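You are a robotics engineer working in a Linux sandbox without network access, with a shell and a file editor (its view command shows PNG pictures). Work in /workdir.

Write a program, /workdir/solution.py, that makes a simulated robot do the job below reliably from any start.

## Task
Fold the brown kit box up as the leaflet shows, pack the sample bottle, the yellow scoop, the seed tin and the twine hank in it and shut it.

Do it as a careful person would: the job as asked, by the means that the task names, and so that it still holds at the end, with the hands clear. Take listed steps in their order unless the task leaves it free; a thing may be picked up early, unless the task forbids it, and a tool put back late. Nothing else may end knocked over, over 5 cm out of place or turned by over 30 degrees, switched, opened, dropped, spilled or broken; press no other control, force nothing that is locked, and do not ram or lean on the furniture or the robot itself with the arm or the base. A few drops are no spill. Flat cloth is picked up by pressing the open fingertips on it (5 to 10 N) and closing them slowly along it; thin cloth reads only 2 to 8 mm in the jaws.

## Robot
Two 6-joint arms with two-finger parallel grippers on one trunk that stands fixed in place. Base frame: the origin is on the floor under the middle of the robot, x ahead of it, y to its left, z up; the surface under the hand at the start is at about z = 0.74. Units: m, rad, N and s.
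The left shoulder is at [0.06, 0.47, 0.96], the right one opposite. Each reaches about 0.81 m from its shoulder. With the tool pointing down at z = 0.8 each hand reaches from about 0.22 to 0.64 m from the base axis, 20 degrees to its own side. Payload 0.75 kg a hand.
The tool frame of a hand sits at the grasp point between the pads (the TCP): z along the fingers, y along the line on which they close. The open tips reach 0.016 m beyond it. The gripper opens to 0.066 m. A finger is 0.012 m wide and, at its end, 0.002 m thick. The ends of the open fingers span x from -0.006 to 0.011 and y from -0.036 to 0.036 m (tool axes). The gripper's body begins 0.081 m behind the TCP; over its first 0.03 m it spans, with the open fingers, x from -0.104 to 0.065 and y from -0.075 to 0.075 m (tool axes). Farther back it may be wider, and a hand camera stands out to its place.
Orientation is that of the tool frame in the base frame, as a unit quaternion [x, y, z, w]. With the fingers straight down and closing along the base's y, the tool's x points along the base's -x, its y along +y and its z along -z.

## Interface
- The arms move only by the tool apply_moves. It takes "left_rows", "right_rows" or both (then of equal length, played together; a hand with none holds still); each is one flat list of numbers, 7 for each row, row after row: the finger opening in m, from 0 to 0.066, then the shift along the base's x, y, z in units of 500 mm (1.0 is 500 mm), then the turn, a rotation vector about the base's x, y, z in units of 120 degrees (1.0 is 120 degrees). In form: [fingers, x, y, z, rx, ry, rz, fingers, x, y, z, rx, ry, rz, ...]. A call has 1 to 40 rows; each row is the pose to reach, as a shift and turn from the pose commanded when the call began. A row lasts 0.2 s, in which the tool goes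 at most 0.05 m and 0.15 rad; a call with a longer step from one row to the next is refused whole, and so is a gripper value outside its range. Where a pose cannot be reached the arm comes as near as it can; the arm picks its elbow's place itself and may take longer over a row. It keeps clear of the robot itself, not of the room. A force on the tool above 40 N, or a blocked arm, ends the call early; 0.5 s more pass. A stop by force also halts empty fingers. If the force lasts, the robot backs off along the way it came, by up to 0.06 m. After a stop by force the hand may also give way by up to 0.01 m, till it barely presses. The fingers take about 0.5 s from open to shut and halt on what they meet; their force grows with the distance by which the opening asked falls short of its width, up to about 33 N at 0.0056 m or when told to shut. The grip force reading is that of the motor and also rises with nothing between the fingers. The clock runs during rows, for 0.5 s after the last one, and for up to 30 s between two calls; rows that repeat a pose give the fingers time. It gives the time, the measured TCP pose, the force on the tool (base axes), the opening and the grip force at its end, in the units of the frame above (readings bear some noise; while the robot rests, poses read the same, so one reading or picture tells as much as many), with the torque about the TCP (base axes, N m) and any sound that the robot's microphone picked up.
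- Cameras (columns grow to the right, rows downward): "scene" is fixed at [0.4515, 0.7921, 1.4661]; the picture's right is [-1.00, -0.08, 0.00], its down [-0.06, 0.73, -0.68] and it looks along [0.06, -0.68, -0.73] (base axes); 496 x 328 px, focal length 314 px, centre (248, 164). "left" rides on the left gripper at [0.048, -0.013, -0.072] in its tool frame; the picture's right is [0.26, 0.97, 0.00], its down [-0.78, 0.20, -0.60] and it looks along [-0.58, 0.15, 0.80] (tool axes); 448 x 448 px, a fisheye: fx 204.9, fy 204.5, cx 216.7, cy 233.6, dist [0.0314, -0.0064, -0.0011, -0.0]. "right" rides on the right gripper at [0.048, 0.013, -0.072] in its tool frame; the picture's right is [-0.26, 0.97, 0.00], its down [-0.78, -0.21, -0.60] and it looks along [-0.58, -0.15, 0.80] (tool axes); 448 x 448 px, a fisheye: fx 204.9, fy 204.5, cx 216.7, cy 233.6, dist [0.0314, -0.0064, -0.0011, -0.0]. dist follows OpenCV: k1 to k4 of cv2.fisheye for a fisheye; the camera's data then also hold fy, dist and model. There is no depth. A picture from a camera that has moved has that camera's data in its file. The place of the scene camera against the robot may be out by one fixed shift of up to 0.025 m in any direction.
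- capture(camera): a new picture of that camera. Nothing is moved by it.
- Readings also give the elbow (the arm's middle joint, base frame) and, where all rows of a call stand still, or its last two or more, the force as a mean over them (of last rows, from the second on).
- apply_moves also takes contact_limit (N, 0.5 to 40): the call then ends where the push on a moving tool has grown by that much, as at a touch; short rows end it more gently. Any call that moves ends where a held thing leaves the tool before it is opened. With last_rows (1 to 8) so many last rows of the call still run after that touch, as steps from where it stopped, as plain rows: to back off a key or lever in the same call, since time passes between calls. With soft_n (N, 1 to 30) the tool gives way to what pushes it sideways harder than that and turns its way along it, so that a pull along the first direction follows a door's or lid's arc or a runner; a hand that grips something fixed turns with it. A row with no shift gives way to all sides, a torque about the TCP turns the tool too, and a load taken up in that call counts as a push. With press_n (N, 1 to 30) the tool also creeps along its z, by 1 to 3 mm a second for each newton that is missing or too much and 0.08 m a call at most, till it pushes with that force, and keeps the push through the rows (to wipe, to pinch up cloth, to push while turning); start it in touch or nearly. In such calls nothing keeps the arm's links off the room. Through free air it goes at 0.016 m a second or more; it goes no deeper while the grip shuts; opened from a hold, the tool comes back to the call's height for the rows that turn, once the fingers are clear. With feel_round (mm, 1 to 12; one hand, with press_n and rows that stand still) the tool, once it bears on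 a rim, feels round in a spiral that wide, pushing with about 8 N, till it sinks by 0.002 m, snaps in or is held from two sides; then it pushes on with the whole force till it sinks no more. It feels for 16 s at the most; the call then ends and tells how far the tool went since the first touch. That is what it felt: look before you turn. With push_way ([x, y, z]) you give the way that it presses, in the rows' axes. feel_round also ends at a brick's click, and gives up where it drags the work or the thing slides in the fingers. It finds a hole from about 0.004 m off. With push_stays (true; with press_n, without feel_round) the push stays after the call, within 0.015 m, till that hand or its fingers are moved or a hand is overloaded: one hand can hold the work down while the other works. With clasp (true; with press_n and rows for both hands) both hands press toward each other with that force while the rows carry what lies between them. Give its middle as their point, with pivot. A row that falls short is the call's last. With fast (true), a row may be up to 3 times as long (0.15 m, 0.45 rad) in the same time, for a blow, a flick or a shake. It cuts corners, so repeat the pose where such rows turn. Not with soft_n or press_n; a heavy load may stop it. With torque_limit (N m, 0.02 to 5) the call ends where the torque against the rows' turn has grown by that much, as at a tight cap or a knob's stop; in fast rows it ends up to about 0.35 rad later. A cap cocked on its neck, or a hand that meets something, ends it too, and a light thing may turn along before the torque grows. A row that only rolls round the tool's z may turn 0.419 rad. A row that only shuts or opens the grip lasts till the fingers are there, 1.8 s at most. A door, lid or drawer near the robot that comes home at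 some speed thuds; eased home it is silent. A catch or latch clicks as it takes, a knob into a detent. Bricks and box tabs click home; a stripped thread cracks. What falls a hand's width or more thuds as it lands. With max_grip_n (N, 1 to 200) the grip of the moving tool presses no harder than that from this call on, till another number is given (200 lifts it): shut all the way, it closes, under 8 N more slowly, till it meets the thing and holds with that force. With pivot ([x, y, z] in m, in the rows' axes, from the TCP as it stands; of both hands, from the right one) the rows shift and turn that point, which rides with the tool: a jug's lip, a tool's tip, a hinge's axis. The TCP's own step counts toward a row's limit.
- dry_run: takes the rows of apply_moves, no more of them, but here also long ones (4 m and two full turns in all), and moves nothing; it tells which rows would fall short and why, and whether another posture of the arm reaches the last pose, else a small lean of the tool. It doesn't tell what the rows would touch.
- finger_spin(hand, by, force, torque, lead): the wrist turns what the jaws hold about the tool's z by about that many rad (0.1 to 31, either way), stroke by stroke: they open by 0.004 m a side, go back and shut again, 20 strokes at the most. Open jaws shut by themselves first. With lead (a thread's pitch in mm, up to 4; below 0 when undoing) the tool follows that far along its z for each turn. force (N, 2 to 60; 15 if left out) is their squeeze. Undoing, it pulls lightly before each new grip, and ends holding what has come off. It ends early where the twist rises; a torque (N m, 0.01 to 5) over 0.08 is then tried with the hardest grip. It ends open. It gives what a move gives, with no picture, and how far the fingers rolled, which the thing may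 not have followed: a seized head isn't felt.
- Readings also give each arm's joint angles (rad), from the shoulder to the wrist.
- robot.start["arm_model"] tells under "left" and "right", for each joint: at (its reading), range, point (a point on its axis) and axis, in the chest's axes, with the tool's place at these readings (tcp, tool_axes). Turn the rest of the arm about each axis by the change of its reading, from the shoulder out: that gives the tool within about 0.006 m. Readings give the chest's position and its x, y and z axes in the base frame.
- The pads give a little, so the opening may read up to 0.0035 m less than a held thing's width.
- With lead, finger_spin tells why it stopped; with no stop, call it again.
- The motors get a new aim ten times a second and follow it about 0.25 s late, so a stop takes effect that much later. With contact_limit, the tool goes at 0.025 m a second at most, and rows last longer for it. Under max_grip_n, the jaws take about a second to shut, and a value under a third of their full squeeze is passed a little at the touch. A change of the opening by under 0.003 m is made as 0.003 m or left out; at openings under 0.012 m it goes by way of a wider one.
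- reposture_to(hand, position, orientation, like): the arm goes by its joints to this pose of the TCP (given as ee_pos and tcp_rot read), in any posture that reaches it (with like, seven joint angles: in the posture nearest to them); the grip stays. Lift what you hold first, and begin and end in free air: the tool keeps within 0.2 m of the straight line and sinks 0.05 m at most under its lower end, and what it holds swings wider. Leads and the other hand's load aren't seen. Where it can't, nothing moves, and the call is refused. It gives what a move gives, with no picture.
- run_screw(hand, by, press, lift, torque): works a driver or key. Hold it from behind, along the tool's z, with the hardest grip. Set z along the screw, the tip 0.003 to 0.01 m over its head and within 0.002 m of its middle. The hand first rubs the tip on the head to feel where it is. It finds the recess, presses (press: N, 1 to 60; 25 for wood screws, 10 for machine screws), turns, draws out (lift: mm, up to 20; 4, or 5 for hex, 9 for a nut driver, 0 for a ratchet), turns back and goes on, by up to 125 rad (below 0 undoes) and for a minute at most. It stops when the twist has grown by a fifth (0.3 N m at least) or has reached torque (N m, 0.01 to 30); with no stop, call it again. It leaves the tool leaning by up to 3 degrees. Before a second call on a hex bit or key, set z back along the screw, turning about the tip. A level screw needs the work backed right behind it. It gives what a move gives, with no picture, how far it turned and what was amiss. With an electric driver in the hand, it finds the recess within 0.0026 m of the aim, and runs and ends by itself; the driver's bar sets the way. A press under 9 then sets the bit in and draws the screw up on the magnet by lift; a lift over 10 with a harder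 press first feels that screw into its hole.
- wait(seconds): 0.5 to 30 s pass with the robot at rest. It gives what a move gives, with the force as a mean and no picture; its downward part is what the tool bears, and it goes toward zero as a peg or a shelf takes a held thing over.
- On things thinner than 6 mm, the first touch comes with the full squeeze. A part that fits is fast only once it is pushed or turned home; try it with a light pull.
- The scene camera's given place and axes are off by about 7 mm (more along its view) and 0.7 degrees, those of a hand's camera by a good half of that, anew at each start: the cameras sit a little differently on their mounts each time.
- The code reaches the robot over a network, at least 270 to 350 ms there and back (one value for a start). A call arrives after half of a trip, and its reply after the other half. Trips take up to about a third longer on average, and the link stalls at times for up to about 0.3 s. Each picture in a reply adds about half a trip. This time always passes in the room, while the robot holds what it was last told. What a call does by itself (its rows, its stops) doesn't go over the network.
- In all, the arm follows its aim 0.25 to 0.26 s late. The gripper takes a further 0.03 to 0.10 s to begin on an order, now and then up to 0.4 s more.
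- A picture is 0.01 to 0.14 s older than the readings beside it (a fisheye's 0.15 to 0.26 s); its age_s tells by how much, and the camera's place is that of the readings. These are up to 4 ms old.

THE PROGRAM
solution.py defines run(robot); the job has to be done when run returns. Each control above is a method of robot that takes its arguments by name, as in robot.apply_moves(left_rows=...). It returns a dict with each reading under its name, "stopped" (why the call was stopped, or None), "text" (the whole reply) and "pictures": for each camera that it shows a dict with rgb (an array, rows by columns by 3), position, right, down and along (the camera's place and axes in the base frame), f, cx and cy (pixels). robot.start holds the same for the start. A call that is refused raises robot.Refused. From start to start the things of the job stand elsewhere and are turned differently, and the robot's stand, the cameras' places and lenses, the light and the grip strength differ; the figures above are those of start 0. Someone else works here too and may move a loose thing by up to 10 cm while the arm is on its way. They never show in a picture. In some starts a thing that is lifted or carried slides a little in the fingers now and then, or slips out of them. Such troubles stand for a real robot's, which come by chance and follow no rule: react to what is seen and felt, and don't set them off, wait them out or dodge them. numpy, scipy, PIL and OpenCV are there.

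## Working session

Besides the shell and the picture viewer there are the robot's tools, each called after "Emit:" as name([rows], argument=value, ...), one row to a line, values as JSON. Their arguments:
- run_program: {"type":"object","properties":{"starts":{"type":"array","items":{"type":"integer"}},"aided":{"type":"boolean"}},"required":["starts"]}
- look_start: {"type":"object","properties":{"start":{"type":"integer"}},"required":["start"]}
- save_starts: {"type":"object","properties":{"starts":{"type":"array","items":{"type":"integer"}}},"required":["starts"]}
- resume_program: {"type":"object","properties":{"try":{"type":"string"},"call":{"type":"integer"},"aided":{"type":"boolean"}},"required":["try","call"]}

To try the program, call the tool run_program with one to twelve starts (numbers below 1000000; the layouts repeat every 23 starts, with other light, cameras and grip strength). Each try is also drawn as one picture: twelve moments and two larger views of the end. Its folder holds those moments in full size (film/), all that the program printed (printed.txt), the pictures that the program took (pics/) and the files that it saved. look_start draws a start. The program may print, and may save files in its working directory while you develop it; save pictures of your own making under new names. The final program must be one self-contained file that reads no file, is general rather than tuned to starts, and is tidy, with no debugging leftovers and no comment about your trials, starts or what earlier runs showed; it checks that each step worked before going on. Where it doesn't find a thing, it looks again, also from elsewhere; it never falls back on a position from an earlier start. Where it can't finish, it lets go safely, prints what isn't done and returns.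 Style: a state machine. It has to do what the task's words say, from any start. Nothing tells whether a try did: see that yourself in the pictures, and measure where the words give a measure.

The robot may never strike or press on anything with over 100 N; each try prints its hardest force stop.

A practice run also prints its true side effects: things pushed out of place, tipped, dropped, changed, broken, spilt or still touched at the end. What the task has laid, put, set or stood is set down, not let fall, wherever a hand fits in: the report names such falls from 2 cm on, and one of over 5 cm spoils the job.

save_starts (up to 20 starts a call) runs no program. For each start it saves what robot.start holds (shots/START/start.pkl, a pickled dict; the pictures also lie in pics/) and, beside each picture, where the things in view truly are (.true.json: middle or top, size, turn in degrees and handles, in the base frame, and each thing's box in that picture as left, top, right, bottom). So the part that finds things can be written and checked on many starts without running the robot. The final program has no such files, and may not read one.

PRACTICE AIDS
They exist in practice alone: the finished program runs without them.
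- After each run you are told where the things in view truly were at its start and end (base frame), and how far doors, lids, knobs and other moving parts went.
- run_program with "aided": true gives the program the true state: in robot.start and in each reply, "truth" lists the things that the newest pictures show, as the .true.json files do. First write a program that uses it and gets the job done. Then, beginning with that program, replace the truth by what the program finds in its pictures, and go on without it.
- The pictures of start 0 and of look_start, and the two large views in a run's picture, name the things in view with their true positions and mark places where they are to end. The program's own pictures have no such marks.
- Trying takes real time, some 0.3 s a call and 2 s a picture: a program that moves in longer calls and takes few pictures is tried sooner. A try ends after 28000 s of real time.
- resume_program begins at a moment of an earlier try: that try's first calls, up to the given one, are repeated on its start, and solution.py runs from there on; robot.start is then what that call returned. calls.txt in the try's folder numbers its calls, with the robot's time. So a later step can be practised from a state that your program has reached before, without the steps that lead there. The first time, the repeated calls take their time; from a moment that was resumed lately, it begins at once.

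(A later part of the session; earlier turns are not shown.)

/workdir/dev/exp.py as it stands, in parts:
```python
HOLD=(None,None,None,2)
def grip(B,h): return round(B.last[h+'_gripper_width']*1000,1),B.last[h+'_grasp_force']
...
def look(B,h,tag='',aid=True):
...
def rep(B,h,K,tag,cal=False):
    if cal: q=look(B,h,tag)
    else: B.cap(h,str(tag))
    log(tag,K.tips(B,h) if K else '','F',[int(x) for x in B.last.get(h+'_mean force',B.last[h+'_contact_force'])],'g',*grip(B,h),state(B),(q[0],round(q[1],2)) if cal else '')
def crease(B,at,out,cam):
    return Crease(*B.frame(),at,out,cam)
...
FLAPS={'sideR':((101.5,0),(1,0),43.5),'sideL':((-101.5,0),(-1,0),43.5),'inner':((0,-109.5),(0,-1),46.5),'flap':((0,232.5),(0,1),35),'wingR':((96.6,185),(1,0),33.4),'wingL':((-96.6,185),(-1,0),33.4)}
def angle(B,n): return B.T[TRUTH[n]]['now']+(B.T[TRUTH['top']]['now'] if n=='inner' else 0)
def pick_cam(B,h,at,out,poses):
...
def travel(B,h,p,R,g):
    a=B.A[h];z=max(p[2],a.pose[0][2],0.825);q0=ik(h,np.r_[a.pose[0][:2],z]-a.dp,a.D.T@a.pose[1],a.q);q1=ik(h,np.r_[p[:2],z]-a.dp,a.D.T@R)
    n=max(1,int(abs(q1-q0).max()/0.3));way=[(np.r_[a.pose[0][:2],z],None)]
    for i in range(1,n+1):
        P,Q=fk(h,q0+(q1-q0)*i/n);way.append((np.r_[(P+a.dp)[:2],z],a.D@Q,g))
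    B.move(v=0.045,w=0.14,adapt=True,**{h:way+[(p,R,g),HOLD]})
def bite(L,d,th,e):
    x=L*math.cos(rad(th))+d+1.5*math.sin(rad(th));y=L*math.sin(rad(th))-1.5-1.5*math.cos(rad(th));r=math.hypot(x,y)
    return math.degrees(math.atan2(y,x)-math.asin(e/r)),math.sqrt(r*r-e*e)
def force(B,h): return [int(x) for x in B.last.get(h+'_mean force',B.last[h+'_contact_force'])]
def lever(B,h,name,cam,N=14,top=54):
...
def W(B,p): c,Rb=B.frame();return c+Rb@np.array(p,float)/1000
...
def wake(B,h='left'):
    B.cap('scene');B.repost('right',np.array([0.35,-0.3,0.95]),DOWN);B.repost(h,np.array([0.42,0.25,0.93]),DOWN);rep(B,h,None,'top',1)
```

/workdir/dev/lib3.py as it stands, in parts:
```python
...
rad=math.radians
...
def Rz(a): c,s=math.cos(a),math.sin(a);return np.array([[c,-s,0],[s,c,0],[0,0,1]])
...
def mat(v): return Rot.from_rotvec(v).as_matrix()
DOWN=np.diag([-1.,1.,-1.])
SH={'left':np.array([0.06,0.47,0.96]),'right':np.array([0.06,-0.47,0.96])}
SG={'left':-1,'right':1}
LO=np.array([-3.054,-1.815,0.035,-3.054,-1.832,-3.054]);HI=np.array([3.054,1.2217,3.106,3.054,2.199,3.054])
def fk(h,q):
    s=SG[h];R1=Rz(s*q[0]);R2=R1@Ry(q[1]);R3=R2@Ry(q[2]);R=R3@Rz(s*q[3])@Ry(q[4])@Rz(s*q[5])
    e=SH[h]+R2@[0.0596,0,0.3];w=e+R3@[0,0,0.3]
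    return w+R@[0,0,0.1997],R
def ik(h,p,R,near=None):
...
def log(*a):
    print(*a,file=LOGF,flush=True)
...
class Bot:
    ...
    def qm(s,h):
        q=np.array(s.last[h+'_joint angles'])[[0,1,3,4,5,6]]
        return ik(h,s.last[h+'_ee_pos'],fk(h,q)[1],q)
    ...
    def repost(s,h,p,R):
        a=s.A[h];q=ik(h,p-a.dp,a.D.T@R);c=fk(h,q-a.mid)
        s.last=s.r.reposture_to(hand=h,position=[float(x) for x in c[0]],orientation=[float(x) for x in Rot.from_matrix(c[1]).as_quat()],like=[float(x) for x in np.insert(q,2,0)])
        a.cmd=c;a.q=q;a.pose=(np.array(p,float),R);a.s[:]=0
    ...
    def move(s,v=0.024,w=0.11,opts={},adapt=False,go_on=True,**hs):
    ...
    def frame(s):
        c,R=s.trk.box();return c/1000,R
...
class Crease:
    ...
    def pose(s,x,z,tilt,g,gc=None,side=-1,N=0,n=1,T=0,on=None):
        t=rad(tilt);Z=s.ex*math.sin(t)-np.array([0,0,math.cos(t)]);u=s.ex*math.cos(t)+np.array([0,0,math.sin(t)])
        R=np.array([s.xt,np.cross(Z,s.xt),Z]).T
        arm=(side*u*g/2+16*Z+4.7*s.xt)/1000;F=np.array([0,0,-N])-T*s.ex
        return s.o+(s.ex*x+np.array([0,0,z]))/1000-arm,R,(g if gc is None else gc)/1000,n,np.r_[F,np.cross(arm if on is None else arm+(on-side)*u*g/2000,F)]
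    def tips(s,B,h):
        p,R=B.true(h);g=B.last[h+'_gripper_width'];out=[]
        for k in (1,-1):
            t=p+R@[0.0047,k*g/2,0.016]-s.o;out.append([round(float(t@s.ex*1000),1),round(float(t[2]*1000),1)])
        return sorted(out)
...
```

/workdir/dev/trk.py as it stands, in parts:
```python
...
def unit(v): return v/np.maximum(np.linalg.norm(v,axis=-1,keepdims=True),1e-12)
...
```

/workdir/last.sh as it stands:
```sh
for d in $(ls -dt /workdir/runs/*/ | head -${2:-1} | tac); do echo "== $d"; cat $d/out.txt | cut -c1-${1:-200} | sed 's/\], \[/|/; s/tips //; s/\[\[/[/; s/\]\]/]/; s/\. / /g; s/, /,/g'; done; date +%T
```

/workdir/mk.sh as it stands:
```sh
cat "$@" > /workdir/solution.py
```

```bash
cd /workdir
cat > dev/f1.py <<'E'
def kept(th): return 0.24*th if th<22.3 else 0.63*th-8.7
def corner(L,th): return np.array([L*math.cos(rad(th))+1.5*math.sin(rad(th)),1.5+L*math.sin(rad(th))-1.5*math.cos(rad(th))])
def gap(L,d,th,t):
    if th-t<90: return (corner(L,th)-[-d,3])@[math.cos(rad(t)),math.sin(rad(t))]
    return (1.5+d*math.sin(rad(th))+1.5*math.cos(rad(th)))/math.sin(rad(th-t))
def fold(B,h,name,cam,N=13,T=5,end=164,first=13):
    at,out,L=FLAPS[name];K=crease(B,at,out,cam);D=63.5-L;tb=-2.3
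    travel(B,h,*K.pose(-D,25,tb,66)[:3]);look(B,h,'hover');K=crease(B,at,out,cam)
    r=K.o[:2]-SH[h][:2];log(f'{name} psi{math.degrees(math.acos(unit(r)@K.ex[:2])):.0f} r{np.linalg.norm(r):.2f}')
    way=[K.pose(-D,12,tb,66)]
    for cycle in range(7):
        B.move(v=0.008,**{h:way+[K.pose(-D,3,tb,66),K.pose(-D,3,tb,66,N=N,T=1,n=2),HOLD]})
        q=look(B,h,'down');K=crease(B,at,out,cam);tp=K.tips(B,h);t=tb;t1=K.tilt(B,h);K.o=K.o+[0,0,(tp[0][1]-3)/1000];th0=angle(B,name);d=-tp[0][0]
        if th0>33: break
        xe=corner(L,th0)[0];g=min(d+xe,63.5)+0.3;ps=[]
        for i in range(3):
            g-=3.1
            B.move(**{h:[K.pose(-d,3,t,B.A[h].g*1000,N=N,T=2),K.pose(-d,3,t,d+xe,g,N=N,T=2),HOLD]});w,f=grip(B,h);ps.append((w,f));d=min(d,w-xe+1)
            if f>4: break
            t+=0.5
        top=first if th0<2 else 27 if th0<5 else 50 if th0<12 else 74;e=corner(L,th0)[1];off=t-bite(L,d,th0,e)[0]-0.3;th=th0;way=[];due=th0+2
        while th<top:
            th=min(top,th+(2.5 if th<th0+12 else 4));t,gc=bite(L,d,th,e)
            if (th>=due and gc-g<4.6) or gc-g<3: g-=3.1;d-=0.8;due=th+10
            way.append(K.pose(-d,3,t+off,gc,g,N=N,T=min(T,2+(th-th0)/2)))
        ok=B.move(**{h:way});a=(grip(B,h),force(B,h));way=[];low=kept(top)+2
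        if ok and a[0][1]>1.5:
            while th>low:
                th=max(low,th-5);t,gc=bite(L,d,th,e)
                if gc-g>(6 if th>low+12 else 4.5): g+=3.1
                way.append(K.pose(-d,3,t+off,gc,g,N=N,T=min(T,1+(th-low)/3)))
            way.append(K.pose(-d,3,t+off,gc,min(66,gc+3),N=N,T=0,n=2))
        else: t=K.tilt(B,h)-off;way.append(K.pose(-d,3,t,66,N=N,n=3))
        way+=[K.pose(-d,4,max(tb,t+off-6),66,n=2),K.pose(-D,5,tb,66)]
        log(f'  {th0:.1f} t{t1:.1f} I{tp[0]} q{q[0]}',ps,'->',top,*a,'' if ok else 'STOP')
    else:
        B.move(**{h:way+[K.pose(-D,60,0,66)]});return
    log(f'  {th0:.1f} d{d}');c0=(B.frame()[0]).copy()
    tilt=lambda th:np.interp(th,[th0,80,140],[tb,5,50]);pose=lambda th,sq,N,T:K.pose(-d,3,tilt(th),gap(L,d,th,tilt(th)),gap(L,d,th,tilt(th))-sq,N=N,T=T)
    B.move(**{h:[pose(th0,-2,N,1),pose(th0,0,N,2)]+[pose(th,3,N,T) for th in np.arange(th0+8,112,7)]+[HOLD]});rep(B,h,K,'  110')
    B.move(**{h:[pose(th,3,N+1,T) for th in np.arange(117,141,7)]+[HOLD]});rep(B,h,K,'  140')
    B.move(**{h:[pose(th,4,N+2,3) for th in np.linspace(147,end,3)]+[HOLD]});rep(B,h,K,'  end')
    B.move(**{h:[pose(th,1,N,3) for th in np.arange(end-8,100,-9)]+[pose(95,-6,8,0),K.pose(-d,5,0,d+14,n=2),K.pose(-d,70,0,d+14),HOLD]});rep(B,h,None,'  free',1)
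def job(B):
    h='left';wake(B)
    for name in ('sideR','sideL','wingR','wingL','flap'):
        at,out,L=FLAPS[name];cam=pick_cam(B,h,at,out,[(-20,30,0,66),(-20,3,15,60),(-20,3,30,60),(-25,3,50,20)]);e=W(B,(at[0]+out[0]*L,at[1]+out[1]*L,0))
        if not cam or e[0]<0.265 or np.linalg.norm(e[:2]-SH[h][:2])>0.56: continue
        try: fold(B,h,name,cam)
        except RuntimeError as x: log(name,str(x)[:60]);B.repost(h,np.array([0.42,0.25,0.93]),DOWN)
E
bash mk.sh dev/lib3.py dev/trk.py dev/exp.py dev/f1.py; python -c "import ast;ast.parse(open('solution.py').read())"
```

```text
(no output)
```

Emit:
run_program(starts=[1,6], aided=true)

```text
start 1: the program ran to its end; ended at 199 s after 101 calls; force stops 2, the hardest at 40 N; side effects: none; picture: runs/029_start1/film.png
truly, at the start (base frame, m): brown kit box middle [0.434, 0.327, 0.741], turned 26.0 degrees; sample bottle middle [0.506, -0.09, 0.759], turned -125.0 degrees; brown kit box inside top [0.433, 0.329, 0.743], turned 26.0 degrees; yellow scoop middle [0.445, -0.178, 0.759], turned -125.0 degrees; seed tin middle [0.441, -0.035, 0.759], turned -125.0 degrees; twine hank middle [0.378, -0.125, 0.759], turned -125.0 degrees; brown kit box left front ear middle [0.364, 0.192, 0.741], turned to -0.0 degrees (shut 90.0, open 0.0); brown kit box left side middle [0.324, 0.273, 0.741], turned to 0.0 degrees (shut 90.0, open 0.0); brown kit box front wall middle [0.473, 0.248, 0.741], turned to -0.0 degrees (shut 90.0, open 0.0); brown kit box wall top middle [0.484, 0.226, 0.741], turned to -0.0 degrees (shut 90.0, open 0.0); brown kit box inner wall middle [0.495, 0.204, 0.741], turned to -0.0 degrees (shut 90.0, open 0.0); goods board middle [0.442, -0.103, 0.748],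 turned -125.0 degrees; brown kit box left back ear middle [0.285, 0.352, 0.741], turned to 0.0 degrees (shut 90.0, open 0.0); brown kit box back wall middle [0.395, 0.406, 0.741], turned to -0.0 degrees (shut 90.0, open 0.0); brown kit box right front ear middle [0.584, 0.3, 0.741], turned to -0.0 degrees (shut 90.0, open 0.0); brown kit box right side middle [0.545, 0.381, 0.741], turned to 0.0 degrees (shut 90.0, open 0.0)
truly, at the end (base frame, m): brown kit box middle [0.421, 0.292, 0.742], turned 28.0 degrees; sample bottle middle [0.506, -0.09, 0.759], turned -125.0 degrees; yellow scoop middle [0.445, -0.178, 0.759], turned -125.0 degrees; seed tin middle [0.441, -0.035, 0.759], turned -125.0 degrees; twine hank middle [0.378, -0.125, 0.759], turned -125.0 degrees; brown kit box lid flap middle [0.306, 0.513, 0.742], turned to 0.1 degrees (shut 90.0, open 0.0); brown kit box lid middle [0.342, 0.444, 0.741], turned to 0.0 degrees (shut 90.0, open 0.0); brown kit box right lid wing middle [0.441, 0.498, 0.742], turned to 0.1 degrees (shut 90.0, open 0.0); brown kit box left lid wing middle [0.241, 0.394, 0.742], turned to 0.1 degrees (shut 90.0, open 0.0); brown kit box back wall middle [0.38, 0.37, 0.742], turned to -0.0 degrees (shut 90.0, open 0.0); brown kit box right back ear middle [0.49, 0.426, 0.742], turned to 0.1 degrees (shut 90.0, open 0.0); brown kit box left back ear middle [0.272, 0.313, 0.742], turned to 0.1 degrees (shut 90.0, open 0.0); brown kit box right side middle [0.53, 0.349, 0.742], turned to 0.2 degrees (shut 90.0, open 0.0); brown kit box left side middle [0.312, 0.235, 0.742], turned to 0.1 degrees (shut 90.0, open 0.0); goods board middle [0.442, -0.103, 0.748], turned -125.0 degrees; red tray middle [0.614, -0.34, 0.752], turned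 -90.0 degrees
truly, parts that move: brown kit box left front ear turns from 90 (shut) to 0 (open) degrees: -0 at the start, -0 to 0.1 on the way, 0 at the end; brown kit box left side turns from 90 (shut) to 0 (open) degrees: 0 at the start, 0 to 13.6 on the way, 0.1 at the end; brown kit box front wall turns from 90 (shut) to 0 (open) degrees: -0 at the start, -0 to 0.1 on the way, 0 at the end; brown kit box wall top turns from 90 (shut) to 0 (open) degrees: -0 at the start, -0 to -0 on the way, -0 at the end; brown kit box inner wall turns from 90 (shut) to 0 (open) degrees: -0 at the start, -0 to -0 on the way, -0 at the end; brown kit box left back ear turns from 90 (shut) to 0 (open) degrees: 0 at the start, 0 to 0.1 on the way, 0.1 at the end; brown kit box back wall turns from 90 (shut) to 0 (open) degrees: -0 at the start, -0.1 to -0 on the way, -0 at the end; brown kit box right front ear turns from 90 (shut) to 0 (open) degrees: -0 at the start, -0 to 0.1 on the way, 0.1 at the end

start 6: the program ran to its end; ended at 207 s after 105 calls; force stops 0; side effects: none; picture: runs/029_start6/film.png
truly, at the start (base frame, m): brown kit box middle [0.433, 0.147, 0.741], turned 20.0 degrees; sample bottle middle [0.425, -0.279, 0.759], turned 86.0 degrees; brown kit box inside top [0.432, 0.148, 0.743], turned 20.0 degrees; yellow scoop middle [0.432, -0.173, 0.759], turned 86.0 degrees; seed tin middle [0.51, -0.293, 0.759], turned 86.0 degrees; twine hank middle [0.517, -0.183, 0.759], turned 86.0 degrees; goods board middle [0.473, -0.235, 0.748], turned 86.0 degrees; brown kit box left side middle [0.317, 0.105, 0.741], turned to 0.0 degrees (shut 90.0, open 0.0); brown kit box left front ear middle [0.347, 0.02, 0.741], turned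 to -0.0 degrees (shut 90.0, open 0.0); brown kit box front wall middle [0.462, 0.063, 0.741], turned to -0.0 degrees (shut 90.0, open 0.0); brown kit box left back ear middle [0.288, 0.188, 0.741], turned to 0.0 degrees (shut 90.0, open 0.0); brown kit box wall top middle [0.471, 0.04, 0.741], turned to -0.0 degrees (shut 90.0, open 0.0); brown kit box inner wall middle [0.479, 0.017, 0.741], turned to -0.0 degrees (shut 90.0, open 0.0); brown kit box back wall middle [0.403, 0.23, 0.741], turned to -0.0 degrees (shut 90.0, open 0.0); brown kit box left lid wing middle [0.268, 0.273, 0.741], turned to 0.0 degrees (shut 90.0, open 0.0); brown kit box lid middle [0.375, 0.308, 0.741], turned to -0.0 degrees (shut 90.0, open 0.0)
truly, at the end (base frame, m): brown kit box middle [0.405, 0.125, 0.742], turned 16.0 degrees; sample bottle middle [0.425, -0.279, 0.759], turned 86.0 degrees; brown kit box inside top [0.405, 0.127, 0.743], turned 16.0 degrees; yellow scoop middle [0.432, -0.173, 0.759], turned 86.0 degrees; seed tin middle [0.51, -0.293, 0.759], turned 86.0 degrees; twine hank middle [0.517, -0.183, 0.759], turned 86.0 degrees; brown kit box lid flap middle [0.337, 0.365, 0.742], turned to 0.1 degrees (shut 90.0, open 0.0); brown kit box lid middle [0.359, 0.29, 0.741], turned to 0.0 degrees (shut 90.0, open 0.0); brown kit box right lid wing middle [0.467, 0.323, 0.742], turned to 0.4 degrees (shut 90.0, open 0.0); brown kit box left lid wing middle [0.249, 0.262, 0.742], turned to 0.2 degrees (shut 90.0, open 0.0); brown kit box back wall middle [0.381, 0.21, 0.742], turned to 0.0 degrees (shut 90.0, open 0.0); brown kit box right back ear middle [0.5, 0.243, 0.742], turned to 0.0 degrees (shut 90.0, open 0.0); goods board middle [0.473, -0.235, 0.748],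 turned 86.0 degrees; brown kit box right side middle [0.524, 0.158, 0.742], turned to 0.0 degrees (shut 90.0, open 0.0); brown kit box left side middle [0.287, 0.091, 0.742], turned to 0.0 degrees (shut 90.0, open 0.0); brown kit box front wall middle [0.429, 0.04, 0.742], turned to -0.0 degrees (shut 90.0, open 0.0)
truly, parts that move: brown kit box left side turns from 90 (shut) to 0 (open) degrees: 0 at the start, 0 to 13.2 on the way, 0 at the end; brown kit box left front ear turns from 90 (shut) to 0 (open) degrees: -0 at the start, -0 to -0 on the way, 0 at the end; brown kit box front wall turns from 90 (shut) to 0 (open) degrees: -0 at the start, -0 to -0 on the way, -0 at the end; brown kit box left back ear turns from 90 (shut) to 0 (open) degrees: 0 at the start, 0 to 0 on the way, 0 at the end; brown kit box wall top turns from 90 (shut) to 0 (open) degrees: -0 at the start, -0 to -0 on the way, -0 at the end; brown kit box inner wall turns from 90 (shut) to 0 (open) degrees: -0 at the start, -0 to -0 on the way, -0 at the end; brown kit box back wall turns from 90 (shut) to 0 (open) degrees: -0 at the start, -0.1 to -0 on the way, 0 at the end; brown kit box left lid wing turns from 90 (shut) to 0 (open) degrees: 0 at the start, 0 to 0.2 on the way, 0.2 at the end
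```

```bash
cd /workdir; bash last.sh 170 2
```

```text
== /workdir/runs/029_start1/
mount left [-0.1  1.4  5 ] 1.33 0.29
top  F [1,-2,5] g 66.0 0.0 box 434,327,0 26 t0  (236,0.89)
sideR psi38 r0.48
  0.0 t-2.6 I[-19.5,2.7] q75 [(59.7,0.0),(59.4,7.3)] -> 13 (58.4,12.9) [20,0,16] 
  0.2 t-2.1 I[-18.3,2.6] q78 [(60.7,5.5)] -> 13 (58.4,16.4) [17,0,16] 
  0.1 t-2.3 I[-18.2,3.0] q76 [(60.1,4.2)] -> 13 (58.1,15.4) [21,0,16] 
  0.1 t-2.2 I[-16.7,2.8] q76 [(59.1,3.8),(58.7,12.3)] -> 13 (57.4,7.9) [20,0,16] 
  0.1 t-2.2 I[-15.8,2.5] q76 [(58.1,6.3)] -> 13 (55.8,15.3) [17,0,17] 
  0.1 t-2.2 I[-15.9,2.5] q74 [(58.1,3.7),(58.1,11.4)] -> 13 (56.8,7.5) [18,0,16] 
  ! row 3 (left hand): the force on the tool passed its limit a
  0.1 t-2.1 I[-14.4,2.8] q74 [(59.1,0.1),(54.8,8.1)] -> 13 (50.8,5.3) [19,-1,9] 
sideL psi115 r0.33
  ! row 4 (left hand): the force on the tool passed its limit a
  0.0 t-2.9 I[-21.0,3.3] q83 [(64.0,9.2)] -> 13 (60.1,0.2) [0,0,0] STOP
  0.9 t-2.4 I[-14.7,2.9] q98 [(57.4,4.5)] -> 13 (56.4,13.2) [-20,8,31] 
  0.0 t-2.2 I[-17.2,2.7] q92 [(60.1,6.5)] -> 13 (59.1,12.8) [-20,6,31] 
  0.0 t-2.2 I[-18.5,2.7] q87 [(61.7,6.0)] -> 13 (61.1,12.6) [-18,6,30] 
  0.0 t-2.2 I[-19.6,3.0] q87 [(62.7,5.8)] -> 13 (62.0,13.1) [-15,6,28] 
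  0.0 t-2.5 I[-20.2,2.7] q85 [(63.4,7.5)] -> 13 (62.4,12.6) [-15,4,26] 
  0.0 t-2.4 I[-20.4,3.1] q82 [(63.4,8.2)] -> 13 (62.7,15.5) [-15,3,26] 
flap psi106 r0.25
  0.0 t-2.1 I[-30.1,1.0] q76 [(65.0,11.4)] -> 13 (60.1,6.3) [-11,4,27] 
  0.1 t-2.2 I[-24.6,0.9] q74 [(59.1,6.3)] -> 13 (58.1,11.8) [-16,6,31] 
  0.1 t-2.2 I[-26.2,1.2] q73 [(61.1,8.0)] -> 13 (60.4,15.4) [-13,7,30] 
  0.1 t-2.2 I[-27.6,1.1] q71 [(62.4,7.8)] -> 13 (61.4,15.2) [-14,7,28] 
  0.1 t-2.0 I[-27.4,1.1] q69 [(62.7,9.4)] -> 13 (61.7,15.3) [-12,8,26] 
  0.1 t-2.1 I[-28.7,1.1] q70 [(63.7,8.6)] -> 13 (61.4,10.7) [-14,7,28] 
  0.1 t-2.1 I[-27.6,1.1] q71 [(62.4,7.7)] -> 13 (58.7,4.7) [-10,7,24] 
== /workdir/runs/029_start6/
mount left [ 3  -2  -0.9] 1.37 0.22
top  F [13,-9,0] g 65.9 0.2 box 433,147,0 20 t0  (219,0.9)
sideL psi108 r0.45
  0.0 t-2.5 I[-19.2,2.9] q107 [(61.1,3.0),(60.9,8.9)] -> 13 (60.3,6.8) [-17,6,29] 
  0.0 t-2.5 I[-20.3,3.0] q103 [(62.2,3.1),(61.9,8.8)] -> 13 (61.3,6.8) [-17,5,25] 
  0.0 t-2.5 I[-21.5,3.2] q103 [(63.0,4.0),(63.0,11.3)] -> 13 (62.2,9.7) [-14,5,24] 
  0.0 t-2.5 I[-18.9,2.8] q110 [(60.9,2.3),(60.7,8.9)] -> 13 (60.1,7.2) [-15,4,25] 
  0.0 t-2.6 I[-20.9,2.7] q107 [(62.4,3.8),(62.2,10.8)] -> 13 (61.5,9.3) [-18,7,27] 
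  0.0 t-2.5 I[-20.5,2.7] q104 [(62.4,3.4),(62.2,8.5)] -> 13 (61.3,7.6) [-17,6,26] 
  0.0 t-2.5 I[-20.9,2.8] q106 [(62.8,4.2)] -> 13 (61.9,9.9) [-13,3,25] 
wingR psi35 r0.42
  0.0 t-2.2 I[-28.3,3.0] q125 [(61.9,6.2)] -> 13 (61.1,11.1) [14,0,13] 
  0.7 t-2.0 I[-27.2,2.8] q124 [(61.1,5.9)] -> 13 (60.3,11.7) [17,0,13] 
  0.7 t-2.2 I[-26.3,3.2] q129 [(60.5,9.0)] -> 13 (55.9,5.1) [15,2,14] 
  0.8 t-1.9 I[-24.2,2.8] q123 [(58.2,7.0)] -> 13 (57.3,11.8) [16,1,14] 
  0.4 t-2.0 I[-24.4,2.8] q124 [(58.6,8.9)] -> 13 (53.8,4.6) [15,2,14] 
  0.8 t-2.0 I[-23.2,2.5] q128 [(56.9,6.3)] -> 13 (56.3,12.0) [14,2,13] 
  0.4 t-2.0 I[-24.1,2.5] q127 [(58.0,6.6)] -> 13 (56.9,11.2) [16,2,14] 
flap psi126 r0.30
  0.1 t-2.5 I[-27.6,1.1] q72 [(63.8,8.4)] -> 13 (62.8,12.6) [-13,13,26] 
  0.8 t-2.5 I[-27.7,1.2] q72 [(63.8,8.9)] -> 13 (63.0,11.9) [-12,12,26] 
  0.7 t-2.2 I[-27.5,0.9] q72 [(63.8,8.8)] -> 13 (63.0,13.6) [-13,12,28] 
  0.7 t-2.4 I[-28.1,1.1] q72 [(64.0,8.9)] -> 13 (63.4,12.8) [-9,11,22] 
  0.7 t-2.4 I[-28.0,1.0] q73 [(64.3,8.8)] -> 13 (63.6,13.2) [-11,12,24] 
  0.8 t-2.3 I[-28.4,0.8] q73 [(64.7,9.1)] -> 13 (64.0,20.5) [-11,11,26] 
  -0.1 t-2.6 I[-29.9,3.2] q73 [(61.1,0.2),(58.2,0.1),(53.8,0.0)] -> 13 (46.0,0.1) [-11,11,22] 
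03:22:16
```

```bash
cd /workdir; sed -i 's/first=13/first=24/; s/top=first if th0<2 else 27 if th0<5 else 50 if th0<12 else 74/top=first if th0<4 else 42 if th0<10 else 60 if th0<18 else 76/; s/for cycle in range(7)/for cycle in range(5)/; s/due=th+10/due=th+8/; s/def kept(th): return .*/def kept(th): return max(0,0.63*th-8.7)/' dev/f1.py; bash mk.sh dev/lib3.py dev/trk.py dev/exp.py dev/f1.py
```

```text
(no output)
```

Emit:
run_program(starts=[1,6], aided=true)

```text
start 1: the program ran to its end; ended at 161 s after 76 calls; force stops 1, the hardest at 44 N; side effects: none; picture: runs/030_start1/film.png
truly, at the start (base frame, m): brown kit box middle [0.434, 0.327, 0.741], turned 26.0 degrees; sample bottle middle [0.506, -0.09, 0.759], turned -125.0 degrees; brown kit box inside top [0.433, 0.329, 0.743], turned 26.0 degrees; yellow scoop middle [0.445, -0.178, 0.759], turned -125.0 degrees; seed tin middle [0.441, -0.035, 0.759], turned -125.0 degrees; twine hank middle [0.378, -0.125, 0.759], turned -125.0 degrees; brown kit box left front ear middle [0.364, 0.192, 0.741], turned to -0.0 degrees (shut 90.0, open 0.0); brown kit box left side middle [0.324, 0.273, 0.741], turned to 0.0 degrees (shut 90.0, open 0.0); brown kit box front wall middle [0.473, 0.248, 0.741], turned to -0.0 degrees (shut 90.0, open 0.0); brown kit box wall top middle [0.484, 0.226, 0.741], turned to -0.0 degrees (shut 90.0, open 0.0); brown kit box inner wall middle [0.495, 0.204, 0.741], turned to -0.0 degrees (shut 90.0, open 0.0); goods board middle [0.442, -0.103, 0.748], turned -125.0 degrees; brown kit box left back ear middle [0.285, 0.352, 0.741], turned to 0.0 degrees (shut 90.0, open 0.0); brown kit box back wall middle [0.395, 0.406, 0.741],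 turned to -0.0 degrees (shut 90.0, open 0.0); brown kit box right front ear middle [0.584, 0.3, 0.741], turned to -0.0 degrees (shut 90.0, open 0.0); brown kit box right side middle [0.545, 0.381, 0.741], turned to 0.0 degrees (shut 90.0, open 0.0)
truly, at the end (base frame, m): brown kit box middle [0.434, 0.268, 0.742], turned 28.0 degrees; sample bottle middle [0.506, -0.09, 0.759], turned -125.0 degrees; yellow scoop middle [0.445, -0.178, 0.759], turned -125.0 degrees; seed tin middle [0.441, -0.035, 0.759], turned -125.0 degrees; twine hank middle [0.378, -0.125, 0.759], turned -125.0 degrees; brown kit box lid flap middle [0.317, 0.488, 0.746], turned to 14.4 degrees (shut 90.0, open 0.0); brown kit box lid middle [0.354, 0.419, 0.742], turned to 0.0 degrees (shut 90.0, open 0.0); brown kit box right lid wing middle [0.452, 0.475, 0.742], turned to 0.2 degrees (shut 90.0, open 0.0); brown kit box left lid wing middle [0.253, 0.368, 0.742], turned to 0.1 degrees (shut 90.0, open 0.0); brown kit box back wall middle [0.393, 0.346, 0.742], turned to -0.0 degrees (shut 90.0, open 0.0); brown kit box right back ear middle [0.498, 0.401, 0.754], turned to 0.0 degrees (shut 90.0, open 0.0); brown kit box left back ear middle [0.285, 0.287, 0.742], turned to 0.1 degrees (shut 90.0, open 0.0); brown kit box right side middle [0.539, 0.324, 0.754], turned to 36.1 degrees (shut 90.0, open 0.0); brown kit box left side middle [0.326, 0.21, 0.742], turned to 0.2 degrees (shut 90.0, open 0.0); goods board middle [0.442, -0.103, 0.748], turned -125.0 degrees; red tray middle [0.614, -0.34, 0.752], turned -90.0 degrees
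truly, parts that move: brown kit box left front ear turns from 90 (shut) to 0 (open) degrees: -0 at the start, -0 to -0 on the way, 0 at the end; brown kit box left side turns from 90 (shut) to 0 (open) degrees: 0 at the start, 0 to 0.7 on the way, 0.2 at the end; brown kit box front wall turns from 90 (shut) to 0 (open) degrees: -0 at the start, -0 to 0.2 on the way, 0.1 at the end; brown kit box wall top turns from 90 (shut) to 0 (open) degrees: -0 at the start, -0 to -0 on the way, -0 at the end; brown kit box inner wall turns from 90 (shut) to 0 (open) degrees: -0 at the start, -0 to -0 on the way, -0 at the end; brown kit box left back ear turns from 90 (shut) to 0 (open) degrees: 0 at the start, 0 to 0.1 on the way, 0.1 at the end; brown kit box back wall turns from 90 (shut) to 0 (open) degrees: -0 at the start, -0.1 to 0.1 on the way, -0 at the end; brown kit box right front ear turns from 90 (shut) to 0 (open) degrees: -0 at the start, -0 to -0 on the way, -0 at the end

start 6: the program ran to its end; ended at 190 s after 89 calls; force stops 3, the hardest at 48 N; side effects: none; picture: runs/030_start6/film.png
truly, at the start (base frame, m): brown kit box middle [0.433, 0.147, 0.741], turned 20.0 degrees; sample bottle middle [0.425, -0.279, 0.759], turned 86.0 degrees; brown kit box inside top [0.432, 0.148, 0.743], turned 20.0 degrees; yellow scoop middle [0.432, -0.173, 0.759], turned 86.0 degrees; seed tin middle [0.51, -0.293, 0.759], turned 86.0 degrees; twine hank middle [0.517, -0.183, 0.759], turned 86.0 degrees; goods board middle [0.473, -0.235, 0.748], turned 86.0 degrees; brown kit box left side middle [0.317, 0.105, 0.741], turned to 0.0 degrees (shut 90.0, open 0.0); brown kit box left front ear middle [0.347, 0.02, 0.741], turned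 to -0.0 degrees (shut 90.0, open 0.0); brown kit box front wall middle [0.462, 0.063, 0.741], turned to -0.0 degrees (shut 90.0, open 0.0); brown kit box left back ear middle [0.288, 0.188, 0.741], turned to 0.0 degrees (shut 90.0, open 0.0); brown kit box wall top middle [0.471, 0.04, 0.741], turned to -0.0 degrees (shut 90.0, open 0.0); brown kit box inner wall middle [0.479, 0.017, 0.741], turned to -0.0 degrees (shut 90.0, open 0.0); brown kit box back wall middle [0.403, 0.23, 0.741], turned to -0.0 degrees (shut 90.0, open 0.0); brown kit box left lid wing middle [0.268, 0.273, 0.741], turned to 0.0 degrees (shut 90.0, open 0.0); brown kit box lid middle [0.375, 0.308, 0.741], turned to -0.0 degrees (shut 90.0, open 0.0)
truly, at the end (base frame, m): brown kit box middle [0.414, 0.108, 0.742], turned 19.0 degrees; sample bottle middle [0.425, -0.279, 0.759], turned 86.0 degrees; brown kit box inside top [0.413, 0.11, 0.743], turned 19.0 degrees; yellow scoop middle [0.432, -0.173, 0.759], turned 86.0 degrees; seed tin middle [0.51, -0.293, 0.759], turned 86.0 degrees; twine hank middle [0.517, -0.183, 0.759], turned 86.0 degrees; brown kit box lid flap middle [0.333, 0.342, 0.75], turned to 31.2 degrees (shut 90.0, open 0.0); brown kit box lid middle [0.358, 0.27, 0.741], turned to 0.0 degrees (shut 90.0, open 0.0); brown kit box right lid wing middle [0.463, 0.309, 0.748], turned to 25.1 degrees (shut 90.0, open 0.0); brown kit box left lid wing middle [0.251, 0.236, 0.742], turned to 0.1 degrees (shut 90.0, open 0.0); brown kit box back wall middle [0.385, 0.192, 0.742], turned to -0.0 degrees (shut 90.0, open 0.0); brown kit box right back ear middle [0.502, 0.231, 0.742], turned to 0.1 degrees (shut 90.0, open 0.0); goods board middle [0.473, -0.235, 0.748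], turned 86.0 degrees; brown kit box left side middle [0.313, 0.074, 0.763], turned to 76.3 degrees (shut 90.0, open 0.0); brown kit box right side middle [0.53, 0.149, 0.742], turned to 0.1 degrees (shut 90.0, open 0.0); brown kit box front wall middle [0.443, 0.025, 0.742], turned to 0.0 degrees (shut 90.0, open 0.0)
truly, parts that move: brown kit box left side turns from 90 (shut) to 0 (open) degrees: 0 at the start, 0 to 134.3 on the way, 76.3 at the end; brown kit box left front ear turns from 90 (shut) to 0 (open) degrees: -0 at the start, -0.5 to -0 on the way, -0.5 at the end; brown kit box front wall turns from 90 (shut) to 0 (open) degrees: -0 at the start, -0 to 0.2 on the way, 0 at the end; brown kit box left back ear turns from 90 (shut) to 0 (open) degrees: 0 at the start, -0.5 to 0 on the way, -0.5 at the end; brown kit box wall top turns from 90 (shut) to 0 (open) degrees: -0 at the start, -0 to -0 on the way, -0 at the end; brown kit box inner wall turns from 90 (shut) to 0 (open) degrees: -0 at the start, -0 to -0 on the way, -0 at the end; brown kit box back wall turns from 90 (shut) to 0 (open) degrees: -0 at the start, -0.1 to -0 on the way, -0 at the end; brown kit box left lid wing turns from 90 (shut) to 0 (open) degrees: 0 at the start, 0 to 0.1 on the way, 0.1 at the end
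```

```bash
cd /workdir; bash last.sh 170 2
```

```text
== /workdir/runs/030_start1/
mount left [0.5 0.8 4.4] 1.37 0.27
top  F [1,-2,5] g 66.0 0.0 box 434,327,0 26 t0  (238,0.89)
sideR psi38 r0.48
  0.0 t-2.3 I[-19.3,1.7] q77 [(62.4,6.4)] -> 24 (52.5,0.1) [17,0,16] 
  0.3 t-2.1 I[-13.6,1.8] q75 [(56.4,7.4)] -> 24 (53.1,13.9) [19,-1,16] 
  7.7 t-2.0 I[-13.4,2.1] q75 [(55.8,5.3)] -> 42 (42.9,0.0) [11,-1,18] 
  ! row 3 (left hand): the force on the tool passed its limit a
  12.0 t-2.1 I[-3.5,2.1] q58 [(50.2,0.1),(41.6,3.0),(41.3,12.1)] -> 60 (37.0,6.9) [0,-2,26] 
  22.6 t-1.8 I[-14.6,2.0] q67 [(52.5,0.1),(51.8,8.1)] -> 76 (36.0,0.0) [9,-2,17] 
sideL psi117 r0.31
  0.1 t-2.7 I[-19.2,2.1] q85 [(61.7,5.8)] -> 24 (52.1,0.1) [-14,7,18] 
  0.0 t-2.7 I[-15.3,1.9] q93 [(58.1,7.2)] -> 24 (48.5,0.0) [-15,8,17] 
  0.1 t-2.8 I[-15.6,2.1] q98 [(58.1,6.2)] -> 24 (48.8,0.0) [-14,9,19] 
  0.1 t-2.7 I[-17.3,1.9] q94 [(59.7,4.1)] -> 24 (51.2,0.1) [-15,9,19] 
  0.0 t-2.7 I[-17.3,2.0] q93 [(59.7,4.5)] -> 24 (49.8,0.0) [-16,9,21] 
flap psi109 r0.26
  0.0 t-1.5 I[-28.9,1.0] q71 [(64.4,11.3)] -> 24 (54.1,0.0) [-12,5,18] 
  0.8 t-1.7 I[-25.4,1.0] q72 [(60.7,7.8)] -> 24 (50.2,0.0) [-8,6,19] 
  0.2 t-1.5 I[-20.9,1.1] q71 [(55.4,7.8)] -> 24 (46.2,0.0) [-6,4,16] 
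  3.2 t-1.4 I[-25.1,0.9] q72 [(59.1,6.8)] -> 24 (54.1,9.2) [-8,7,15] 
  4.6 t-1.6 I[-20.4,0.6] q71 [(54.5,5.3)] -> 42 (45.9,7.0) [-9,10,21] 
== /workdir/runs/030_start6/
mount left [ 2.3 -1.1 -0.5] 1.33 0.26
top  F [13,-8,0] g 65.9 0.0 box 433,147,0 20 t0  (221,0.92)
sideL psi108 r0.45
  0.0 t-2.5 I[-19.7,3.1] q103 [(62.6,3.9),(62.4,11.0)] -> 24 (60.7,12.5) [-18,6,28] 
  5.4 t-2.4 I[-19.6,3.2] q95 [(61.9,4.0),(61.7,11.0)] -> 42 (55.0,9.4) [-17,3,27] 
  16.4 t-2.4 I[-14.0,3.1] q92 [(54.0,1.0),(54.0,8.7)] -> 60 (44.5,7.6) [-18,5,29] 
  ! row 2 (left hand): the force on the tool passed its limit a
  28.1 t31.6 I[-12.7,6.9] q79 [(51.2,4.7)] -> 76 (35.7,5.7) [-17,7,19] 
  35.0 d3.0
  110 [-6.7,6.0|-2.3,8.0] F [-14,3,21] g 4.8 0.2 box 461,168,0 21 t0 siL=106.4 
  140 [-8.6,8.5|-7.1,10.1] F [-17,4,28] g 2.1 22.3 box 461,168,0 21 t0 siL=133.1 
  end [-8.9,8.6|-7.5,10.2] F [-20,9,32] g 2.1 22.2 box 461,168,0 21 t0 siL=134.3 
  free  F [0,0,-7] g 18.3 0.0 box 462,168,1 21 t0 siL=76.7 (98,0.91)
wingR psi34 r0.44
  0.0 t-2.7 I[-28.0,4.3] q126 [(57.8,0.0),(57.3,5.5)] -> 24 (51.7,5.3) [16,0,9] 
  3.7 t-2.6 I[-19.7,3.4] q121 [(50.2,0.0),(50.0,6.0)] -> 24 (48.5,10.4) [14,1,12] 
  7.5 t-2.6 I[-24.0,3.2] q125 [(54.2,0.0),(53.8,6.0)] -> 42 (45.8,9.2) [12,2,10] 
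  13.4 t-2.7 I[-20.6,3.7] q114 [(50.0,0.2),(47.3,0.1),(46.8,6.1)] -> 60 (36.7,3.6) [7,4,12] 
  23.9 t-2.5 I[-15.4,2.8] q105 [(42.4,0.0),(39.7,0.1),(39.5,6.2)] -> 76 (27.7,9.2) [7,6,25] 
flap psi133 r0.29
  0.2 t-1.7 I[-28.2,0.3] q69 [(63.6,6.5)] -> 24 (61.9,18.5) [-12,11,25] 
  7.9 t-2.3 I[-24.9,1.1] q72 [(59.8,5.7)] -> 42 (48.7,0.9) [-12,13,26] 
  15.1 t-2.2 I[-19.8,1.0] q72 [(53.3,4.2)] -> 60 (40.1,3.7) [-9,15,26] 
  ! row 2 (left hand): the force on the tool passed its limit a
  25.3 t27.1 I[-6.5,4.6] q64 [(38.4,5.7)] -> 76 (28.3,5.8) [-12,13,30] 
  ! row 3 (left hand): the force on the tool passed its limit a
  26.1 t-2.4 I[-17.1,1.2] q75 [(46.4,0.1),(46.2,6.3)] -> 76 (45.6,0.2) [5,-3,-2] STOP
03:27:52
```

```bash
cd /workdir; cat > dev/pc.py <<'E'
import pickle,sys,numpy as np
np.set_printoptions(precision=1,suppress=True,linewidth=200)
C=pickle.load(open(sys.argv[1]+'/calls.pkl','rb'))
for i in range(int(sys.argv[2]),int(sys.argv[3])):
    c=C[i];print(i,'e',(c['e']*1000).round(0),'s',c['s'].round(1),'mid',((c['q']-c['aim']+np.array([0.0026,0.019,0.0067,0.0027,0.0034,0.0029])*c['s'])*1000).round(0)[:3],c['F'],'A' if c['adapt'] else '')
E
python dev/pc.py runs/030_start1 17 29; echo; python dev/pc.py runs/029_start1 24 34
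python - <<'E'
import pickle,cv2,numpy as np
ims=[]
for d,js in (('runs/030_start1',[9,10]),('runs/029_start1',[12,13])):
    L=pickle.load(open(d+'/log.pkl','rb'));print([l['tag'] for l in L][:16])
    for j in js:
        im=L[j]['pic']['rgb'][::-1,::-1,::-1];ims.append(cv2.resize(im[130:290,110:350],None,fx=3,fy=3,interpolation=cv2.INTER_CUBIC))
cv2.imwrite('v/a.png',np.vstack([np.hstack(ims[:2]),np.hstack(ims[2:])]))
E
```

```text
17 e [ 10.  -7.   3.  -6. -20.  15.] s [ 1.  1.  1. -1.  1.  1.] mid [ 1. 23.  3.] None 
18 e [-1. -8. -4. -0.  2. -2.] s [ 1. -1.  1. -1.  1.  1.] mid [ 1. 23.  3.] None 
19 e [ -9. -25.  -8. -19.  11.   5.] s [ 1.  1.  1. -1. -1.  1.] mid [ 1. 23.  3.] [1.93, -0.98, 5.82] A
20 e [  2.  -1.   7. -11.   3.  13.] s [ 1.  1.  1. -1. -1.  1.] mid [-4.  8. -2.] [4.48, -3.57, 17.86] 
21 e [ 2. -3.  7. -8.  6. 11.] s [-1.  1. -1.  1.  1. -1.] mid [-4.  8. -2.] [-8.21, 3.43, 17.0] 
22 e [ -9.   0.   6. -19.  -7.  12.] s [-1.  1. -1.  1.  1. -1.] mid [-4.  8. -2.] None 
23 e [  5.  -4.  11. -15.  -3.  19.] s [ 1.  1.  1. -1. -1.  1.] mid [-4.  8. -2.] [3.64, -5.39, 15.65] 
24 e [  1.  -6.  13. -11.   9.  12.] s [-1.  1. -1.  1.  1. -1.] mid [-4.  8. -2.] [-14.22, 9.39, 20.58] 
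25 e [ -9.  -1.   8. -19. -10.  19.] s [-1.  1. -1.  1.  1. -1.] mid [-4.  8. -2.] None 
26 e [  2.  -3.   8. -18.  -2.  18.] s [ 1.  1.  1. -1. -1.  1.] mid [-4.  8. -2.] [3.47, -3.82, 17.03] 
27 e [  2.  -5.  11. -17.  14.  22.] s [-1.  1. -1.  1.  1. -1.] mid [-4.  8. -2.] [-14.85, 10.61, 22.02] 
28 e [-12.  -3.  12. -16. -13.  14.] s [-1.  1. -1.  1.  1. -1.] mid [-4.  8. -2.] None 

24 e [ 4. -1. -3.  7.  6.  0.] s [ 1. -1.  1. -1. -1.  1.] mid [ 1. 21.  8.] None 
25 e [  2.  -2. -21.  -5.   5.   6.] s [ 1. -1.  1. -1.  1.  1.] mid [ 1. 21.  8.] None 
26 e [  2. -26. -14. -26.  17.  19.] s [ 1.  1.  1. -1. -1.  1.] mid [ 1. 21.  8.] None A
27 e [ -2.  -3.   8. -14.  -0.  12.] s [ 1.  1.  1. -1. -1.  1.] mid [ 2.  6. -1.] [4.14, -2.49, 22.66] 
28 e [-4. -4. 11. -5. -3.  8.] s [-1.  1. -1.  1.  1. -1.] mid [ 2.  6. -1.] [-11.47, 3.26, 18.39] 
29 e [  4.  -2.   7.   4. -14.   3.] s [ 1.  1.  1. -1. -1.  1.] mid [ 2.  6. -1.] [2.98, -4.98, 31.6] 
30 e [ 4. -4.  8.  1. -7.  4.] s [-1.   1.  -1.   0.6  1.  -1. ] mid [ 2.  6. -1.] [-13.57, 7.45, 30.36] 
31 e [ -5.  -5.  10.  11.  -8. -13.] s [-1.  1. -1.  1.  1. -1.] mid [ 2.  6. -1.] None 
32 e [  3.  -1.   3.   8. -10.   2.] s [-1.   1.  -1.  -0.6 -1.  -0.1] mid [ 2.  6. -1.] [-8.14, 3.48, 30.89] 
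33 e [ 2. -3.  4.  4. -5. -5.] s [-1.   1.  -1.  -0.6  1.  -1. ] mid [ 2.  6. -1.] [-13.15, 7.5, 29.36] 
['', 'top', 'hover', 'down', 'down', 'down', 'down', 'down', 'hover', 'down', 'down', 'down', 'down', 'down', 'hover', 'down']
['', 'top', 'hover', 'down', 'down', 'down', 'down', 'down', 'down', 'down', 'hover', 'down', 'down', 'down', 'down', 'down']
```

View /workdir/v/a.png

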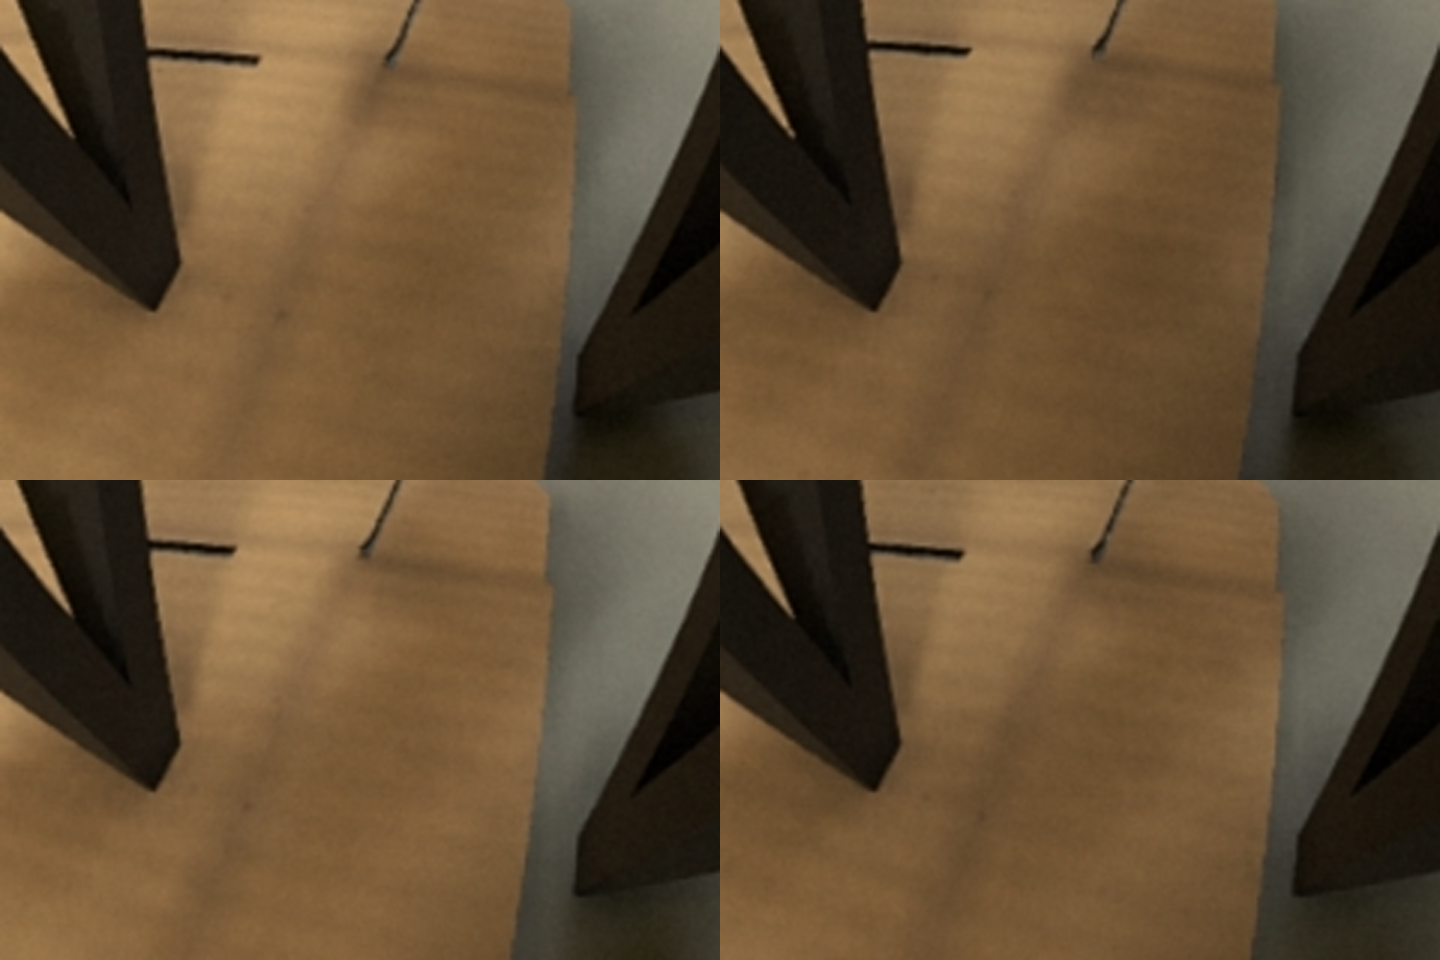

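```bash
cd /workdir
cat > dev/id1.py <<'E'
def run(robot):
    B=Bot(robot);rng=np.random.default_rng(int(robot.start['left_ee_pos'][0]*1e4));D=[]
    B.repost('right',np.array([0.35,-0.3,0.98]),DOWN);B.repost('left',np.array([0.42,0.25,0.93]),DOWN)
    def rec(k):
        for h in SH:
            a=B.A[h];L=B.last;D.append(dict(h=h,k=k,aim=ik(h,*a.cmd,a.q),plan=a.q.copy(),q=B.qm(h),s=a.s.copy(),F=L[h+'_contact_force'],Fm=L.get(h+'_mean force'),M=L[h+'_moment']))
    for i in range(26):
        w={}
        for h in SH:
            a=B.A[h]
            while 1:
                p=np.array([rng.uniform(.3,.56),rng.uniform(.14,.5),rng.uniform(.84,.88) if h=='left' else 0.98])*[1,-SG[h],1];az=rng.uniform(-3.14,3.14)
                R=mat(np.array([math.cos(az),math.sin(az),0])*rad(rng.choice([0,15,45])))@Rz(rng.uniform(-2.2,2.2))@DOWN;q=ik(h,p,R)
                if q is None or (q>HI-.2).any() or (q<LO+.2).any() or q[4]<.45 or abs(q-a.q).max()>1.6 or abs(q[3])>1.3 or (p-0.2*R[:,2])[0]<.28 or abs((p-0.2*R[:,2])[1])<.14: continue
                break
            w[h]=(a.q.copy(),q,rng.choice([-1,1],6))
        B.move(v=.045,w=.14,**{h:[fk(h,a+(b-a)*t/8) for t in range(1,9)]+[(None,None,None,2)] for h,(a,b,s) in w.items()});rec(0)
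        for k,m in ((1,1),(2,0)): B.move(**{h:[fk(h,b+s*0.04*m)+(None,3),(None,None,None,2)] for h,(a,b,s) in w.items()});rec(k)
    pickle.dump(D,open('id.pkl','wb'));log(B.last['text'])
E
bash mk.sh dev/lib3.py dev/trk.py dev/id1.py
```

```text
(no output)
```

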